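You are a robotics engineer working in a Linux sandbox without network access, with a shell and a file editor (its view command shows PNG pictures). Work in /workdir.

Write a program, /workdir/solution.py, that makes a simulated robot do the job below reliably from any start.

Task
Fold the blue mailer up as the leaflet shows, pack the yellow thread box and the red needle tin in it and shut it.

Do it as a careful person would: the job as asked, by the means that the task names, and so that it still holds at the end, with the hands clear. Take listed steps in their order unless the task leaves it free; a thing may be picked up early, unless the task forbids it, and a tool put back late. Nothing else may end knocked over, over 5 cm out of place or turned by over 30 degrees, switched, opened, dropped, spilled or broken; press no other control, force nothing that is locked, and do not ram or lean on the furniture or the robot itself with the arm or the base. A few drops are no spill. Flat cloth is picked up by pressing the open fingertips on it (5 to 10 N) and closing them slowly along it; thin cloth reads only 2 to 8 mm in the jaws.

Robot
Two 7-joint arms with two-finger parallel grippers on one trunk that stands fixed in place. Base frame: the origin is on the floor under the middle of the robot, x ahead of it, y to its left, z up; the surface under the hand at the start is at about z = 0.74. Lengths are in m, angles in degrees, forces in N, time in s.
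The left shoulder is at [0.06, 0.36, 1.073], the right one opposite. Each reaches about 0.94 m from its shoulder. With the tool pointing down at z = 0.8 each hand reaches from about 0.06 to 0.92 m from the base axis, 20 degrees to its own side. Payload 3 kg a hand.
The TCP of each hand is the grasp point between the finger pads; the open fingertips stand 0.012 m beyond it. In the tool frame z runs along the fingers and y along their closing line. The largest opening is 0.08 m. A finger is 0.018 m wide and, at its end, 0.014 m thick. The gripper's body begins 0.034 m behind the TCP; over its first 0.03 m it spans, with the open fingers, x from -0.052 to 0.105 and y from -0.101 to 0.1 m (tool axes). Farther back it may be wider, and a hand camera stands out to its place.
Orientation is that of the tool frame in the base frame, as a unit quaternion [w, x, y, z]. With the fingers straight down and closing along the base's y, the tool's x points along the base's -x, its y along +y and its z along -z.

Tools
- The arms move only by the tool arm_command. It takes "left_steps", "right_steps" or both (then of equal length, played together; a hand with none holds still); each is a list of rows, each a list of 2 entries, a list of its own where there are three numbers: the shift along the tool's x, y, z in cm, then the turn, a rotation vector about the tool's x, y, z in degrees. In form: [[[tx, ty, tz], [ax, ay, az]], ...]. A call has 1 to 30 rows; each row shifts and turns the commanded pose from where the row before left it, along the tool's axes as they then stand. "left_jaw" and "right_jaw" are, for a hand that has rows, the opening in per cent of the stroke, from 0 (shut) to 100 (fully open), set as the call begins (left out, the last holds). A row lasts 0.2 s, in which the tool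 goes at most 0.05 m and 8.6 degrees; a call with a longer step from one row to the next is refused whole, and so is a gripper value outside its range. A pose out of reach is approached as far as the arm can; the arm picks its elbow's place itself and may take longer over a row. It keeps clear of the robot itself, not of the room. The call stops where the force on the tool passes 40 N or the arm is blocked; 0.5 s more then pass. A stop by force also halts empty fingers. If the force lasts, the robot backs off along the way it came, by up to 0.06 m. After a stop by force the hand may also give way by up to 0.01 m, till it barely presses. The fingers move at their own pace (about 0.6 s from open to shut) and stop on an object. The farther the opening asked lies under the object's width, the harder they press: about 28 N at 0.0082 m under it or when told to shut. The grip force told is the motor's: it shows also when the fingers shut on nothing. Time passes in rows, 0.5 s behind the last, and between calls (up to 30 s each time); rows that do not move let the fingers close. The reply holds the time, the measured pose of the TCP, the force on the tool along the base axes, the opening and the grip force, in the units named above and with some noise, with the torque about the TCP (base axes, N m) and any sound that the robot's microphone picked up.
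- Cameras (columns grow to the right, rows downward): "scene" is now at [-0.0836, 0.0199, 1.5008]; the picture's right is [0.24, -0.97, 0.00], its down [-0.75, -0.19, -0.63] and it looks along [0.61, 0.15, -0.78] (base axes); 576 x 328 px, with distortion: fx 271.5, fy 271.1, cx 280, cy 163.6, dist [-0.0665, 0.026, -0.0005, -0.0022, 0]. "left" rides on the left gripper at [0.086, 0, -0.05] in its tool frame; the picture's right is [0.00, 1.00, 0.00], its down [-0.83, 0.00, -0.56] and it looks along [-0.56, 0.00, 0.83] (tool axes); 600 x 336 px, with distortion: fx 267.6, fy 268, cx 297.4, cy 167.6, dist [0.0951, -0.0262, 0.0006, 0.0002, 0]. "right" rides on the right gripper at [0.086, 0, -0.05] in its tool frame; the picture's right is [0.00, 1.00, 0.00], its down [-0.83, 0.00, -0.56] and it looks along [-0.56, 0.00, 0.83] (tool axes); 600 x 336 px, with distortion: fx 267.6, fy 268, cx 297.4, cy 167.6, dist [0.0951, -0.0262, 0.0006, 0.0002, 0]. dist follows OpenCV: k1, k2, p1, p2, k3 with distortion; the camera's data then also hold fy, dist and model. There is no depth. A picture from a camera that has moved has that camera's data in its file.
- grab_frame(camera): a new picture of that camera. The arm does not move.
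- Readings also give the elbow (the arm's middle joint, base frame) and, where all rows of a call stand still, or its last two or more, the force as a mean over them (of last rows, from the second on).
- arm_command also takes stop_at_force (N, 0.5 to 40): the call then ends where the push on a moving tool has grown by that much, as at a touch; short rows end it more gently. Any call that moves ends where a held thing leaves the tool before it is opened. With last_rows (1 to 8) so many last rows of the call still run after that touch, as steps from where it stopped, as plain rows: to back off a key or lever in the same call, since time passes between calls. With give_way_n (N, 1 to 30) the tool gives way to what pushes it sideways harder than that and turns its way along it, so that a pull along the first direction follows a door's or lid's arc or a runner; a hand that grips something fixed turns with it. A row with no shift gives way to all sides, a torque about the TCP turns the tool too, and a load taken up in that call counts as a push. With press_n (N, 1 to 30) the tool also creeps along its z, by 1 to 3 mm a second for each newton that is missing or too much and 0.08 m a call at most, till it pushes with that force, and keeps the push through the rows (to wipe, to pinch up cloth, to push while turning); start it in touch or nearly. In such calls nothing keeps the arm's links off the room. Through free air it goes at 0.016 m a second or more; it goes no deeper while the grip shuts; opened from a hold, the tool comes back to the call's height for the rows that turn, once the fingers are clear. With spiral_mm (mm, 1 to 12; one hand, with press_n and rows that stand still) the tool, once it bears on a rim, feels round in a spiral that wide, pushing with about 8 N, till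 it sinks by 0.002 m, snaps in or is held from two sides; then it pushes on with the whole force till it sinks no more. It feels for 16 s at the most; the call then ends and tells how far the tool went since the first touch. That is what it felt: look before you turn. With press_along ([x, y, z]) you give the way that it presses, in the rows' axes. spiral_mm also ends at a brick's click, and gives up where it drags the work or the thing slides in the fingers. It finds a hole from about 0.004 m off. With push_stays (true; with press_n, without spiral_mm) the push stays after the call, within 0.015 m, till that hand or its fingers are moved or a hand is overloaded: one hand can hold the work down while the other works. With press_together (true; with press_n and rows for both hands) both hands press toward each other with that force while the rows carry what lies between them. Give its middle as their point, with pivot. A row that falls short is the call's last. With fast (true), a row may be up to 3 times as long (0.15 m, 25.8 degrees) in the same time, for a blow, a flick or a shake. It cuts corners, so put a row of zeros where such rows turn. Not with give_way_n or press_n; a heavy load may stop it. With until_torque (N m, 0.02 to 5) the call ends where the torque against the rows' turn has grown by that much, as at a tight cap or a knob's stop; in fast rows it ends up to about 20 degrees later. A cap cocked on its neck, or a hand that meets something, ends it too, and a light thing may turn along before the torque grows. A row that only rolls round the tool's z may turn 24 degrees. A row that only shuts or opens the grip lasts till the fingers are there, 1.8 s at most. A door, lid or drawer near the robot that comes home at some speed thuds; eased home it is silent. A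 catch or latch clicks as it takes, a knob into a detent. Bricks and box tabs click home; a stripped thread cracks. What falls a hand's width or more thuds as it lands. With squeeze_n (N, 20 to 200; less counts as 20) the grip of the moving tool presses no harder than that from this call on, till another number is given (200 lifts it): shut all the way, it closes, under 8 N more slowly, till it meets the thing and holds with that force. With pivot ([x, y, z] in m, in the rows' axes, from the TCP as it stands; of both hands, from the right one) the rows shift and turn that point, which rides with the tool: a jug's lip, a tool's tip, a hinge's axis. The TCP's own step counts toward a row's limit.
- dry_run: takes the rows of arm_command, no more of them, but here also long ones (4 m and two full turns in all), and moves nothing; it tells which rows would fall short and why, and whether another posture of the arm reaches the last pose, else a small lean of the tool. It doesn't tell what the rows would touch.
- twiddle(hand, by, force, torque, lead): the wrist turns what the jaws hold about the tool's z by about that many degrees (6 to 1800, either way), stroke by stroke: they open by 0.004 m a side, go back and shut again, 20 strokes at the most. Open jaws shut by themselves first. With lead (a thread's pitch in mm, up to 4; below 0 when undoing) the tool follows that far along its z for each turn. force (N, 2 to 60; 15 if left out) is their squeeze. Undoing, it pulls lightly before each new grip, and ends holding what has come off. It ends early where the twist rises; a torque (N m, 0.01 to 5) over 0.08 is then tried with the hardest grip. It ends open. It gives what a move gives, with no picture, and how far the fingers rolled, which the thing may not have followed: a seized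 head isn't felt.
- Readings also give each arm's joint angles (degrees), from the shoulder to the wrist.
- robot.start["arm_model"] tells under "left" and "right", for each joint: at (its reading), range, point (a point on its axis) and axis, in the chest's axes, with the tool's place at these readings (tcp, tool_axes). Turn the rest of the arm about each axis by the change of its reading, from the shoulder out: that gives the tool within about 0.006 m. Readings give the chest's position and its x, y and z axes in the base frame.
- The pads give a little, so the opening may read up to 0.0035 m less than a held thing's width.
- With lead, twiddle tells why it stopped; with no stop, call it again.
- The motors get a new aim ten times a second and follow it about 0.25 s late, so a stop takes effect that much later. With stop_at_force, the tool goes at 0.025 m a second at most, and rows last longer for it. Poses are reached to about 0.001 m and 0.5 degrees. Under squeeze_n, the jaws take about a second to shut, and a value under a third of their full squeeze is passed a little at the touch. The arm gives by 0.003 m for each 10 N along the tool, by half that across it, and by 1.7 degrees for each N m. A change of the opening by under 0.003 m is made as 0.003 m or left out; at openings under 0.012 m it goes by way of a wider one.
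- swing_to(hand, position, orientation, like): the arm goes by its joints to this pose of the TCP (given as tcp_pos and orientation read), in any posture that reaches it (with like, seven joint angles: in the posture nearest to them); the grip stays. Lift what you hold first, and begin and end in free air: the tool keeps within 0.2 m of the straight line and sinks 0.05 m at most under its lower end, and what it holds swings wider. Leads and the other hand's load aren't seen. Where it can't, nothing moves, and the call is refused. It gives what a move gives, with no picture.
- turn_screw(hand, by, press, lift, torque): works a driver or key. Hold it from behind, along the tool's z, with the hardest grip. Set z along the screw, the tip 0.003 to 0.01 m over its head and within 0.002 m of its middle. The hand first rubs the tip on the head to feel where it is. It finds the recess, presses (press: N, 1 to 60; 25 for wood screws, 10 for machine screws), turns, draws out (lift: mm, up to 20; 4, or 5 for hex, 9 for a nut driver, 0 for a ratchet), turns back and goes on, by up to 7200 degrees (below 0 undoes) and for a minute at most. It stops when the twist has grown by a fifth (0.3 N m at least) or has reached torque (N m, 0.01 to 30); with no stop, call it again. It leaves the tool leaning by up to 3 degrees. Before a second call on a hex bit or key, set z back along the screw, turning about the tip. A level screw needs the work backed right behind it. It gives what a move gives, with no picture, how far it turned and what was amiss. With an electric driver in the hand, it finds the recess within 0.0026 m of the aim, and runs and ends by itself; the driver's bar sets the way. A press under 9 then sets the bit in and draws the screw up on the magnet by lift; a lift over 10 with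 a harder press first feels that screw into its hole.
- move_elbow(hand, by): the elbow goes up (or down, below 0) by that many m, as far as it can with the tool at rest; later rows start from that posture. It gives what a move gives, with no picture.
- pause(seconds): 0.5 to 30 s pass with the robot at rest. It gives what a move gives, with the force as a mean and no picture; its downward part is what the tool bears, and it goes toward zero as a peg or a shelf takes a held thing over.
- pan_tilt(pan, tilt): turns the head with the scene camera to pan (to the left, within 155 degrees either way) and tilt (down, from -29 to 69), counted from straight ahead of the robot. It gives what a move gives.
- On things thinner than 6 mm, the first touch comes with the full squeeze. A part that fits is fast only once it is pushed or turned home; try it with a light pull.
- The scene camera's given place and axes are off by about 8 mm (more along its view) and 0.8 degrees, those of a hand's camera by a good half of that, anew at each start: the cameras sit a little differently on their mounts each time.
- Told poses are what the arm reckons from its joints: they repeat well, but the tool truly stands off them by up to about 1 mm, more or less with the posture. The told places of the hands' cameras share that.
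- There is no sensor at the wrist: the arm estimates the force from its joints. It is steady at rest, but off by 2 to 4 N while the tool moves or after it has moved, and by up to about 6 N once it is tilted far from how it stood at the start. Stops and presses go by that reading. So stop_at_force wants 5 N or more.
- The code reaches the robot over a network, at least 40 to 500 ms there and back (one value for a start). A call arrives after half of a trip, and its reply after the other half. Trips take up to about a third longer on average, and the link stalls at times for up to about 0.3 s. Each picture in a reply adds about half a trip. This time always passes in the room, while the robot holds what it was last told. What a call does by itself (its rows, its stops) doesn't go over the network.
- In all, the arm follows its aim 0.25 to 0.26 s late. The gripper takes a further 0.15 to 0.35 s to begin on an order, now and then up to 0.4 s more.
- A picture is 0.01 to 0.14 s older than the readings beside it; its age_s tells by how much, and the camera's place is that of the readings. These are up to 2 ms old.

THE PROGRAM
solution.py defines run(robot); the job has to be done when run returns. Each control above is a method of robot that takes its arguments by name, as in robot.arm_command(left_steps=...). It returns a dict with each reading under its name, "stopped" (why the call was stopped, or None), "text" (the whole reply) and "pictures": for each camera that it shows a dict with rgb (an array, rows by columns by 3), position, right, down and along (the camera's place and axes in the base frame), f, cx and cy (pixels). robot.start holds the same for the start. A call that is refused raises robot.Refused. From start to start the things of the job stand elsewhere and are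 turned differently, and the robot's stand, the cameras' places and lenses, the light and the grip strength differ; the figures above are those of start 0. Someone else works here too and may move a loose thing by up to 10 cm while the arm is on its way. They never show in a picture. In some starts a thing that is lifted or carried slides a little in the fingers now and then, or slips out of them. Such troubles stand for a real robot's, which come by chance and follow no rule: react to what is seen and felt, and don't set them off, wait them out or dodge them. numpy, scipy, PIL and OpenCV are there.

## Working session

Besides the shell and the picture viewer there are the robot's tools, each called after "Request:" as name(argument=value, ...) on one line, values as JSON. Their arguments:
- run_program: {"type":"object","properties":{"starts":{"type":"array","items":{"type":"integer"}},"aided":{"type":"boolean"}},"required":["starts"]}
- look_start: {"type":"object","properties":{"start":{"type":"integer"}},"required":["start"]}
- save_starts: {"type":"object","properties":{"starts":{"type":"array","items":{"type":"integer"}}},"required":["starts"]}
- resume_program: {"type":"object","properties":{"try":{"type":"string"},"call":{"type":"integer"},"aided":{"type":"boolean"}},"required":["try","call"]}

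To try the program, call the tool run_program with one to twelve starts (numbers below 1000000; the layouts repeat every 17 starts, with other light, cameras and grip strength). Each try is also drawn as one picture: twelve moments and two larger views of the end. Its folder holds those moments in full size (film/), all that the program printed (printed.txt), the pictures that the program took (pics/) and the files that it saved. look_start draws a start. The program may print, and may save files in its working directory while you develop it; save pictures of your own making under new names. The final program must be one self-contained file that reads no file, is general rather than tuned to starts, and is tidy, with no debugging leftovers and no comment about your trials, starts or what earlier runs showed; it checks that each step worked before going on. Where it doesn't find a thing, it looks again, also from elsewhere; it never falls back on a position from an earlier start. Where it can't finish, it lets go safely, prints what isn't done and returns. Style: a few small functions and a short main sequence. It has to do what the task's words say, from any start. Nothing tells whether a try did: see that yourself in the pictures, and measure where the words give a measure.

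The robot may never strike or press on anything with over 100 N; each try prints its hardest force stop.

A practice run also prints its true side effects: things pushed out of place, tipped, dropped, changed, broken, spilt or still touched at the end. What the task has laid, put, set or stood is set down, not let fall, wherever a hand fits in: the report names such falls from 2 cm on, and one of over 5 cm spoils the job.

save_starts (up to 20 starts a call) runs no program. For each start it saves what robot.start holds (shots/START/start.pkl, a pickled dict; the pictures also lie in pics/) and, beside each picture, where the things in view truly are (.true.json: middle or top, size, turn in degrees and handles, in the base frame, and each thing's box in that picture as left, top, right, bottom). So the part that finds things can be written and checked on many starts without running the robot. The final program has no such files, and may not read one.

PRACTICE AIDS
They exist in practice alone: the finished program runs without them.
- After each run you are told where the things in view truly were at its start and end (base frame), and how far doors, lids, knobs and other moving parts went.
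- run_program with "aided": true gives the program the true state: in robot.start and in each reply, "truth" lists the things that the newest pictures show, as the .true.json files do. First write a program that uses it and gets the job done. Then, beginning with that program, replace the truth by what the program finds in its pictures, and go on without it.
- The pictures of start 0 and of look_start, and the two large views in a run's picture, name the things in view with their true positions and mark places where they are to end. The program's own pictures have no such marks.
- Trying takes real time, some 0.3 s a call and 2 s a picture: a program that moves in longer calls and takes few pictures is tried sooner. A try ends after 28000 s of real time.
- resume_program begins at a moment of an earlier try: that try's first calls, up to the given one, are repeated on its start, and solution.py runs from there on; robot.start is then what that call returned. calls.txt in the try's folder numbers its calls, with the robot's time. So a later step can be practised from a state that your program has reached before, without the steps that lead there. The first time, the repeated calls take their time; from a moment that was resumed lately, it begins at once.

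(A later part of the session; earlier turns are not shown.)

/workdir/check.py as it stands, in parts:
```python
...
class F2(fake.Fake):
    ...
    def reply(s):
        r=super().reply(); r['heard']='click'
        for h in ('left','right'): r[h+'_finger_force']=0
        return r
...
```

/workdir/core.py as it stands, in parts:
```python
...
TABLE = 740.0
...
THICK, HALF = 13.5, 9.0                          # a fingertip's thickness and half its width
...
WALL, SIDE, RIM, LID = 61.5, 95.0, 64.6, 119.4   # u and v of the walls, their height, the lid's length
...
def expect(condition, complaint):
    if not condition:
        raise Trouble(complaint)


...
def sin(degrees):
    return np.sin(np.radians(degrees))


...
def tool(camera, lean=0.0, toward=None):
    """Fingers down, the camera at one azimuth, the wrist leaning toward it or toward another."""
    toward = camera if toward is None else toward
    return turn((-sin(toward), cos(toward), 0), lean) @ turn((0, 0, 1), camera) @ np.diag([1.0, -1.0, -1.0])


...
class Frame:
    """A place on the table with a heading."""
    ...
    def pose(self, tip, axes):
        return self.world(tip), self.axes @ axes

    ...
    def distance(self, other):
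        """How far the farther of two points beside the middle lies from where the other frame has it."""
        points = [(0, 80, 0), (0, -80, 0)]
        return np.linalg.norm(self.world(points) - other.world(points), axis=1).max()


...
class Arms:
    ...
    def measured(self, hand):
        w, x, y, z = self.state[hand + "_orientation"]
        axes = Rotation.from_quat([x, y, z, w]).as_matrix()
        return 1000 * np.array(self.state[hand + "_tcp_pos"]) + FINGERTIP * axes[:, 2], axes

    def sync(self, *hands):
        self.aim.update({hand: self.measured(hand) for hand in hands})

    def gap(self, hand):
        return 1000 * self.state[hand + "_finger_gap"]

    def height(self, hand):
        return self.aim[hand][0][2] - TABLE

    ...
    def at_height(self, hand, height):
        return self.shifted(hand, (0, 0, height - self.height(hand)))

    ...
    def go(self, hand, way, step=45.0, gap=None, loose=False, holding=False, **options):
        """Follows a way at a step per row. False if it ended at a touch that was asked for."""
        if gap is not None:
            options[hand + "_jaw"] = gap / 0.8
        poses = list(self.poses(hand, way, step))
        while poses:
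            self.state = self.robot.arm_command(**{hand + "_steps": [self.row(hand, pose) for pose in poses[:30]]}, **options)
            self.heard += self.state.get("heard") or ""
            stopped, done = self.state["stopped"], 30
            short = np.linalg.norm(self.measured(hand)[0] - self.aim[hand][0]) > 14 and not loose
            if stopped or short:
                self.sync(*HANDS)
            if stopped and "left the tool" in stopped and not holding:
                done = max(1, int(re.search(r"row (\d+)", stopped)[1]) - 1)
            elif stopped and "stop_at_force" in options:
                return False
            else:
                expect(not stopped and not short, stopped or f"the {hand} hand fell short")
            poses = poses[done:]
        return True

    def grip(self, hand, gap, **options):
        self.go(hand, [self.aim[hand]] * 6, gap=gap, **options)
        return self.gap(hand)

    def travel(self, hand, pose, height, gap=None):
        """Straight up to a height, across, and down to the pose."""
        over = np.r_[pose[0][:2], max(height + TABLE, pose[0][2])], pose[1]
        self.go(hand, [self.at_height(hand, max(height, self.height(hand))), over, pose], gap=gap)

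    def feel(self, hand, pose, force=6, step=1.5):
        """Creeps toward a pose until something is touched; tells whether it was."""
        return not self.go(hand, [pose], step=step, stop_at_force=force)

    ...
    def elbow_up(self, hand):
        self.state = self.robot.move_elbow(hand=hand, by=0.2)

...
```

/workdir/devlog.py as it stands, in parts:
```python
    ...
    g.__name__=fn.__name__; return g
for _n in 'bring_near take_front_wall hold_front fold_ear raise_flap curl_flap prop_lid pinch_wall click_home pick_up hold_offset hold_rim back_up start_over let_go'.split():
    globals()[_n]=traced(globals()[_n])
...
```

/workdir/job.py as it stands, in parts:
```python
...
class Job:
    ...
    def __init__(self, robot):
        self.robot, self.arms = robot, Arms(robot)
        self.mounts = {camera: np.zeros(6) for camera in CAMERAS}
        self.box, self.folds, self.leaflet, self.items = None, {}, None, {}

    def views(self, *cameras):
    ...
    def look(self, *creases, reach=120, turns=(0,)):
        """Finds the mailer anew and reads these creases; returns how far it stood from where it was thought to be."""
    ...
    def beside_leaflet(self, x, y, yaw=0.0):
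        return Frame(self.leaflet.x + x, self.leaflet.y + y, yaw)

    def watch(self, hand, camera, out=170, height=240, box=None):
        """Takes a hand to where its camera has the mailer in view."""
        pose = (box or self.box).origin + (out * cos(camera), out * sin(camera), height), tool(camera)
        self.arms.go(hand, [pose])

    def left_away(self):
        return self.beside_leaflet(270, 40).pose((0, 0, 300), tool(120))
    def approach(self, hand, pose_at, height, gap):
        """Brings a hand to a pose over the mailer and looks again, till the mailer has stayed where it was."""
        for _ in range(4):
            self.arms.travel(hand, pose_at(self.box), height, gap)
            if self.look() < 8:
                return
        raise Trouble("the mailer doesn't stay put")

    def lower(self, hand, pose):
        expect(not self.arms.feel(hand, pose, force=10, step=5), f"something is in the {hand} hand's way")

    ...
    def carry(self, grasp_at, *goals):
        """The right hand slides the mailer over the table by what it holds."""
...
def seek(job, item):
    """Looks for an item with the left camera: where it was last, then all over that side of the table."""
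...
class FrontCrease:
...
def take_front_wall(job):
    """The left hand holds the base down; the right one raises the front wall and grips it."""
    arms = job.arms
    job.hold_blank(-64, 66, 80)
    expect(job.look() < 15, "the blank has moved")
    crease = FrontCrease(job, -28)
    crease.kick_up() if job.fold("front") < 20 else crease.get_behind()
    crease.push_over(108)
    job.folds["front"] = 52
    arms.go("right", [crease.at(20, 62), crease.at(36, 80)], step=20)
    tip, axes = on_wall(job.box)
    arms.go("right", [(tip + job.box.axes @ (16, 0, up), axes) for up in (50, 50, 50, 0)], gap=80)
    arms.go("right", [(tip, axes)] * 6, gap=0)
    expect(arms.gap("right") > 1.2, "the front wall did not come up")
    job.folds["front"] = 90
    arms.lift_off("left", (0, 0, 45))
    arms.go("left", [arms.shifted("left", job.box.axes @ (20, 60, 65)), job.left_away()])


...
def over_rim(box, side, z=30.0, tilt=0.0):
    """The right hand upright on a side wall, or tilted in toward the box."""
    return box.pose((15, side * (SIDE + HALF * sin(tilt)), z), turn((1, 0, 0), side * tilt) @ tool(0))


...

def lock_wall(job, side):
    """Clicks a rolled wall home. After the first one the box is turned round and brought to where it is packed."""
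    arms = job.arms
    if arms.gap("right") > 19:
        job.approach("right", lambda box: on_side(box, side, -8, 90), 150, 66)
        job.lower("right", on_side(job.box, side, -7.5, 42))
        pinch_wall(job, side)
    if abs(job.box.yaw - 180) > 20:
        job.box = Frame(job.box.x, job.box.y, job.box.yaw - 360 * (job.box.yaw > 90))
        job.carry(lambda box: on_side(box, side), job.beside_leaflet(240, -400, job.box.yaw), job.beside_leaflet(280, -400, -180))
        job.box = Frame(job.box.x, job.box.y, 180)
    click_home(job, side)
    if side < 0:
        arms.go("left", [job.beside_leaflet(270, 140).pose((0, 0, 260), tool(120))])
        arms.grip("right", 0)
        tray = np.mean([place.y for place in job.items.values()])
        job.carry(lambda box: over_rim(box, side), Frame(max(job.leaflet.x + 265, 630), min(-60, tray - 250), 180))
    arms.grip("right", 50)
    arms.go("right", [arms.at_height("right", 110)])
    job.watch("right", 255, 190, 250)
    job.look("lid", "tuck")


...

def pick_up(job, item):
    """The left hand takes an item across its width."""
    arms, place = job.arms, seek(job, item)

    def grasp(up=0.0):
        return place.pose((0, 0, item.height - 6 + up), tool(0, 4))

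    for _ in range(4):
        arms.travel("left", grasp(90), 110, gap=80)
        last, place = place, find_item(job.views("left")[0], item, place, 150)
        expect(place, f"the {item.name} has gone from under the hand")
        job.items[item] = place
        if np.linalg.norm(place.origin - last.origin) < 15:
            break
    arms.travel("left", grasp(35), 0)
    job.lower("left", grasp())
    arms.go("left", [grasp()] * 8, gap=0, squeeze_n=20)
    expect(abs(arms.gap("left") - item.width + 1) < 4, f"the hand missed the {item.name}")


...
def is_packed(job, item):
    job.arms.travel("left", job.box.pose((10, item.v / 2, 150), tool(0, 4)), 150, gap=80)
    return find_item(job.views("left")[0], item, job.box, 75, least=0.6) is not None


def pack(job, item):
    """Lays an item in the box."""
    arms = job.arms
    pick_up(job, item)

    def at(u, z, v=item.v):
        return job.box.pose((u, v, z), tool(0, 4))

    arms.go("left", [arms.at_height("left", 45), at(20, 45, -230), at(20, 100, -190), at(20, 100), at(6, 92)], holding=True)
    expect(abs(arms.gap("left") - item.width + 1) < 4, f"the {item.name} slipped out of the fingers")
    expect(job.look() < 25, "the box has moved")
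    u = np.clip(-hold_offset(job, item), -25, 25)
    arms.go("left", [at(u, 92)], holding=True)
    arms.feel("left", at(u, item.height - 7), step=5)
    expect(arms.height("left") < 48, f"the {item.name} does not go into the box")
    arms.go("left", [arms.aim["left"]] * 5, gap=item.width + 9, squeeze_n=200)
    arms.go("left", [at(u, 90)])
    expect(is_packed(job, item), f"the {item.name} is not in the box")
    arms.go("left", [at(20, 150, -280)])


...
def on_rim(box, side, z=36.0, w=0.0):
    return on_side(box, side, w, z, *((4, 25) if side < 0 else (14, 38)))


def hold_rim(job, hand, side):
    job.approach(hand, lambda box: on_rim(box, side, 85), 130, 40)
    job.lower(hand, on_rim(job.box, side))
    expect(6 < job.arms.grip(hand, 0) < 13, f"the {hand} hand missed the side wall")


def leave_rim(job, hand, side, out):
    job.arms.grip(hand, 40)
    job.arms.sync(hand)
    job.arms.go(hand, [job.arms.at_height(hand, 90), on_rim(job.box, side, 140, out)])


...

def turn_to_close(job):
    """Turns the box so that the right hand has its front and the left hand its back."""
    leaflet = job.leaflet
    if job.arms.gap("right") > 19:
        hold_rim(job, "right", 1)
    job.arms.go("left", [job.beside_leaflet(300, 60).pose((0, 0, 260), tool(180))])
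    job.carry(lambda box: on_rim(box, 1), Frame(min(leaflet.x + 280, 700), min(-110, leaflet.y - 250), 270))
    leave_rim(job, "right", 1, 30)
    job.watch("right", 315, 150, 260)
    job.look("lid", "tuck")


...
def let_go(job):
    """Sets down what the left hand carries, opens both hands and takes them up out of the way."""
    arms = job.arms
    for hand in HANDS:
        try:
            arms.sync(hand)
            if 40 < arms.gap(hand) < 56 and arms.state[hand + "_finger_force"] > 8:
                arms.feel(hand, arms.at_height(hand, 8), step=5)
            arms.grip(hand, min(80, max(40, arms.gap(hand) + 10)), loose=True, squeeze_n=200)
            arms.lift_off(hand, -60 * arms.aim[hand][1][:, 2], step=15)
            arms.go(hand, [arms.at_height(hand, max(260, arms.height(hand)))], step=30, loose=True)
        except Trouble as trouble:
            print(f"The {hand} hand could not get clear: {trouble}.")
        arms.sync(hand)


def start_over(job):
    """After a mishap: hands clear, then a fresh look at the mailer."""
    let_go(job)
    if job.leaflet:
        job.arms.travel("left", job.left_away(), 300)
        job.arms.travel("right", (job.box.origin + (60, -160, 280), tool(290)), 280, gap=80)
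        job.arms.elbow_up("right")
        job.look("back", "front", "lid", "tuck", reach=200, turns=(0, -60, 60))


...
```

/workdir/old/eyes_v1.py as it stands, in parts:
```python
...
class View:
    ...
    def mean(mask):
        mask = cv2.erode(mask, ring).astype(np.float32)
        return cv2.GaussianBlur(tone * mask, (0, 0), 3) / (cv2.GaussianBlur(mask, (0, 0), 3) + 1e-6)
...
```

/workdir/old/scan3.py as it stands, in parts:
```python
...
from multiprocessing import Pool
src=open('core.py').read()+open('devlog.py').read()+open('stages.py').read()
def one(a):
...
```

```bash
cd /workdir && python - <<'E'
import re
c=open('core.py').read()
c=c.replace('''            options[hand + "_jaw"] = gap / 0.8''','''            options[hand + "_jaw"] = min(gap / 0.8, 100)''')
c=c.replace('''            elif stopped and "stop_at_force" in options:''','''            elif stopped and "stop_at_force" in options and "blocked" not in stopped:''')
c=c.replace('''    def travel(self, hand, pose, height, gap=None):
        """Straight up to a height, across, and down to the pose."""
        over = np.r_[pose[0][:2], max(height + TABLE, pose[0][2])], pose[1]
        self.go(hand, [self.at_height(hand, max(height, self.height(hand))), over, pose], gap=gap)
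''','''    def fly(self, hand, way, **options):
        """A way through free air. If the arm falls a little short, the next move starts from where it really is."""
        self.go(hand, way, **options)
        if max(np.linalg.norm(now - aim) / limit for now, aim, limit in zip(self.measured(hand), self.aim[hand], (4, 0.04))) > 1:
            self.sync(hand)

    def travel(self, hand, pose, height, gap=None):
        """Straight up to a height, across, and down to the pose."""
        over = np.r_[pose[0][:2], max(height + TABLE, pose[0][2])], pose[1]
        self.fly(hand, [self.at_height(hand, max(height, self.height(hand))), over, pose], gap=gap)
''')
c=c.replace('''    def height(self, hand):''','''    def holds(self, item):
        return abs(self.gap("left") - item.width + 1) < 3 and self.state["left_finger_force"] > 8

    def height(self, hand):''')
open('core.py','w').write(c)
j=open('job.py').read()
j=j.replace('''        self.arms.go(hand, [pose])

    def left_away''','''        self.arms.fly(hand, [pose], loose=True)

    def left_away''')
j=j.replace('''    arms.go("right", [(tip + job.box.axes @ (16, 0, up), axes) for up in (50, 50, 50, 0)], gap=80)
    arms.go("right", [(tip, axes)] * 6, gap=0)
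    expect(arms.gap("right") > 1.2, "the front wall did not come up")
''','''    arms.go("right", [(tip + job.box.axes @ (27, 0, up), axes) for up in (50, 50, 50, -13)], gap=48)
    arms.go("right", [(tip + job.box.axes @ (out, 0, up), axes) for out, up in ((16, -12), (7, -6), (0, -1))], step=5)
    expect(arms.grip("right", 0) > 1.2, "the front wall did not come up")
''')
j=j.replace('''    return box.pose((15, side * (SIDE + HALF * sin(tilt)), z)''','''    return box.pose((38, side * (SIDE + HALF * sin(tilt)), z)''')
j=j.replace('''        tray = np.mean([place.y for place in job.items.values()])
        job.carry(lambda box: over_rim(box, side), Frame(max(job.leaflet.x + 265, 630), min(-60, tray - 250), 180))
''','''        job.carry(lambda box: over_rim(box, side), packing_place(job))
''')
j=j.replace('''def lock_wall(job, side):''','''def packing_place(job):
    tray = np.mean([place.y for place in job.items.values()])
    return Frame(max(job.leaflet.x + 265, 630), min(-60, tray - 250), 180)


def lock_wall(job, side):''')
j=j.replace('''    def grasp(up=0.0):
        return place.pose((0, 0, item.height - 6 + up), tool(0, 4))

    for _ in range(4):
        arms.travel("left", grasp(90), 110, gap=80)''','''    for _ in range(4):
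        arms.travel("left", on_item(item, place, 90), 110, gap=80)''')
j=j.replace('''    arms.travel("left", grasp(35), 0)
    job.lower("left", grasp())
    arms.go("left", [grasp()] * 8, gap=0, squeeze_n=20)
    expect(abs(arms.gap("left") - item.width + 1) < 4, f"the hand missed the {item.name}")
''','''    arms.travel("left", on_item(item, place, 35), 0, gap=item.width + 18)
    job.lower("left", on_item(item, place))
    arms.go("left", [on_item(item, place)] * 8, gap=0, squeeze_n=20)
    expect(arms.holds(item), f"the hand missed the {item.name}")


def put_back(job):
    """Returns whatever the left hand still carries to where it was taken from."""
    for item, place in job.items.items():
        if job.arms.holds(item):
            job.arms.travel("left", on_item(item, place, 35), 110)
            job.arms.feel("left", on_item(item, place, -2), step=5)
''')
j=j.replace('''def pick_up(job, item):
    """The left hand takes an item across its width."""
    arms, place = job.arms, seek(job, item)

''','''def on_item(item, place, up=0.0):
    return place.pose((0, 0, item.height - 6 + up), tool(0, 4))


def pick_up(job, item):
    """The left hand takes an item across its width."""
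    arms, place = job.arms, seek(job, item)
''')
j=j.replace('''    arms = job.arms
    pick_up(job, item)
''','''    arms = job.arms
    if job.box.distance(packing_place(job)) > 22:
        move_box(job, packing_place(job))
    pick_up(job, item)
''')
j=j.replace('''    expect(abs(arms.gap("left") - item.width + 1) < 4, f"the {item.name} slipped out of the fingers")''','''    expect(arms.holds(item), f"the {item.name} slipped out of the fingers")''')
j=j.replace('''def turn_to_close(job):
    """Turns the box so that the right hand has its front and the left hand its back."""
    leaflet = job.leaflet
    if job.arms.gap("right") > 19:
        hold_rim(job, "right", 1)
    job.arms.go("left", [job.beside_leaflet(300, 60).pose((0, 0, 260), tool(180))])
    job.carry(lambda box: on_rim(box, 1), Frame(min(leaflet.x + 280, 700), min(-110, leaflet.y - 250), 270))
    leave_rim(job, "right", 1, 30)
    job.watch("right", 315, 150, 260)
    job.look("lid", "tuck")
''','''def move_box(job, goal):
    """The right hand slides the box by its side wall to a place."""
    job.arms.go("left", [job.beside_leaflet(300, 60).pose((0, 0, 260), tool(180))])
    if job.arms.gap("right") > 19:
        hold_rim(job, "right", 1)
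    job.carry(lambda box: on_rim(box, 1), goal)
    leave_rim(job, "right", 1, 30)
    job.watch("right", *((315, 150, 260) if goal.yaw > 225 else (255, 190, 250)))
    job.look("lid", "tuck")


def turn_to_close(job):
    """Turns the box so that the right hand has its front and the left hand its back."""
    move_box(job, Frame(min(job.leaflet.x + 280, 700), min(-110, job.leaflet.y - 250), 270))
''')
j=j.replace('''            if 40 < arms.gap(hand) < 56 and arms.state[hand + "_finger_force"] > 8:
                arms.feel(hand, arms.at_height(hand, 8), step=5)
''','''            if hand == "left":
                put_back(job)
''')
j=j.replace('''        job.arms.travel("left", job.left_away(), 300)
''','''        job.arms.elbow_up("left")
        job.arms.travel("left", job.left_away(), 300)
''')
open('job.py','w').write(j)
E
sed -i "s/r\[h+'_finger_force'\]=0/r[h+'_finger_force']=0/" check.py; cat core.py eyes.py job.py > solution.py && python check.py recover | cut -c1-260
```

```text
survey       Lj4=36(s10,n1)[262,-257,281]
raise_walls/take_front_wall hands=9(s10,n2)[183,-349,56] [335,-439,43]
raise_walls  Rj4=35(s12,n1)[411,-444,44]
overfold_front hands=14(s0,n1)[230,-175,12] [265,-330,57]
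roll_wall1/curl_flap Rleaf=19(s4,n2)[222,-236,87]
time 570.3999999999997
```

```bash
cd /workdir && python - <<'E'
j=open('job.py').read()
j=j.replace('''        self.box, self.folds, self.leaflet, self.items = None, {}, None, {}
''','''        self.box, self.folds, self.leaflet, self.items, self.taken = None, {}, None, {}, set()
''')
j=j.replace('''    arms = job.arms
    if job.box.distance(packing_place(job)) > 22:
        move_box(job, packing_place(job))
    pick_up(job, item)
''','''    arms = job.arms
    if job.box.distance(packing_place(job)) > 22:
        move_box(job, packing_place(job))
    if item in job.taken and is_packed(job, item):
        return
    pick_up(job, item)
    job.taken.add(item)
''')
open('job.py','w').write(j)
d=open('devlog.py').read()
d=d.replace("hold_rim back_up start_over","hold_rim move_box back_up start_over")
open('devlog.py','w').write(d)
E
cat core.py eyes.py job.py devlog.py > solution.py; python -c "import ast;ast.parse(open('solution.py').read())"
```

```text
(no output)
```

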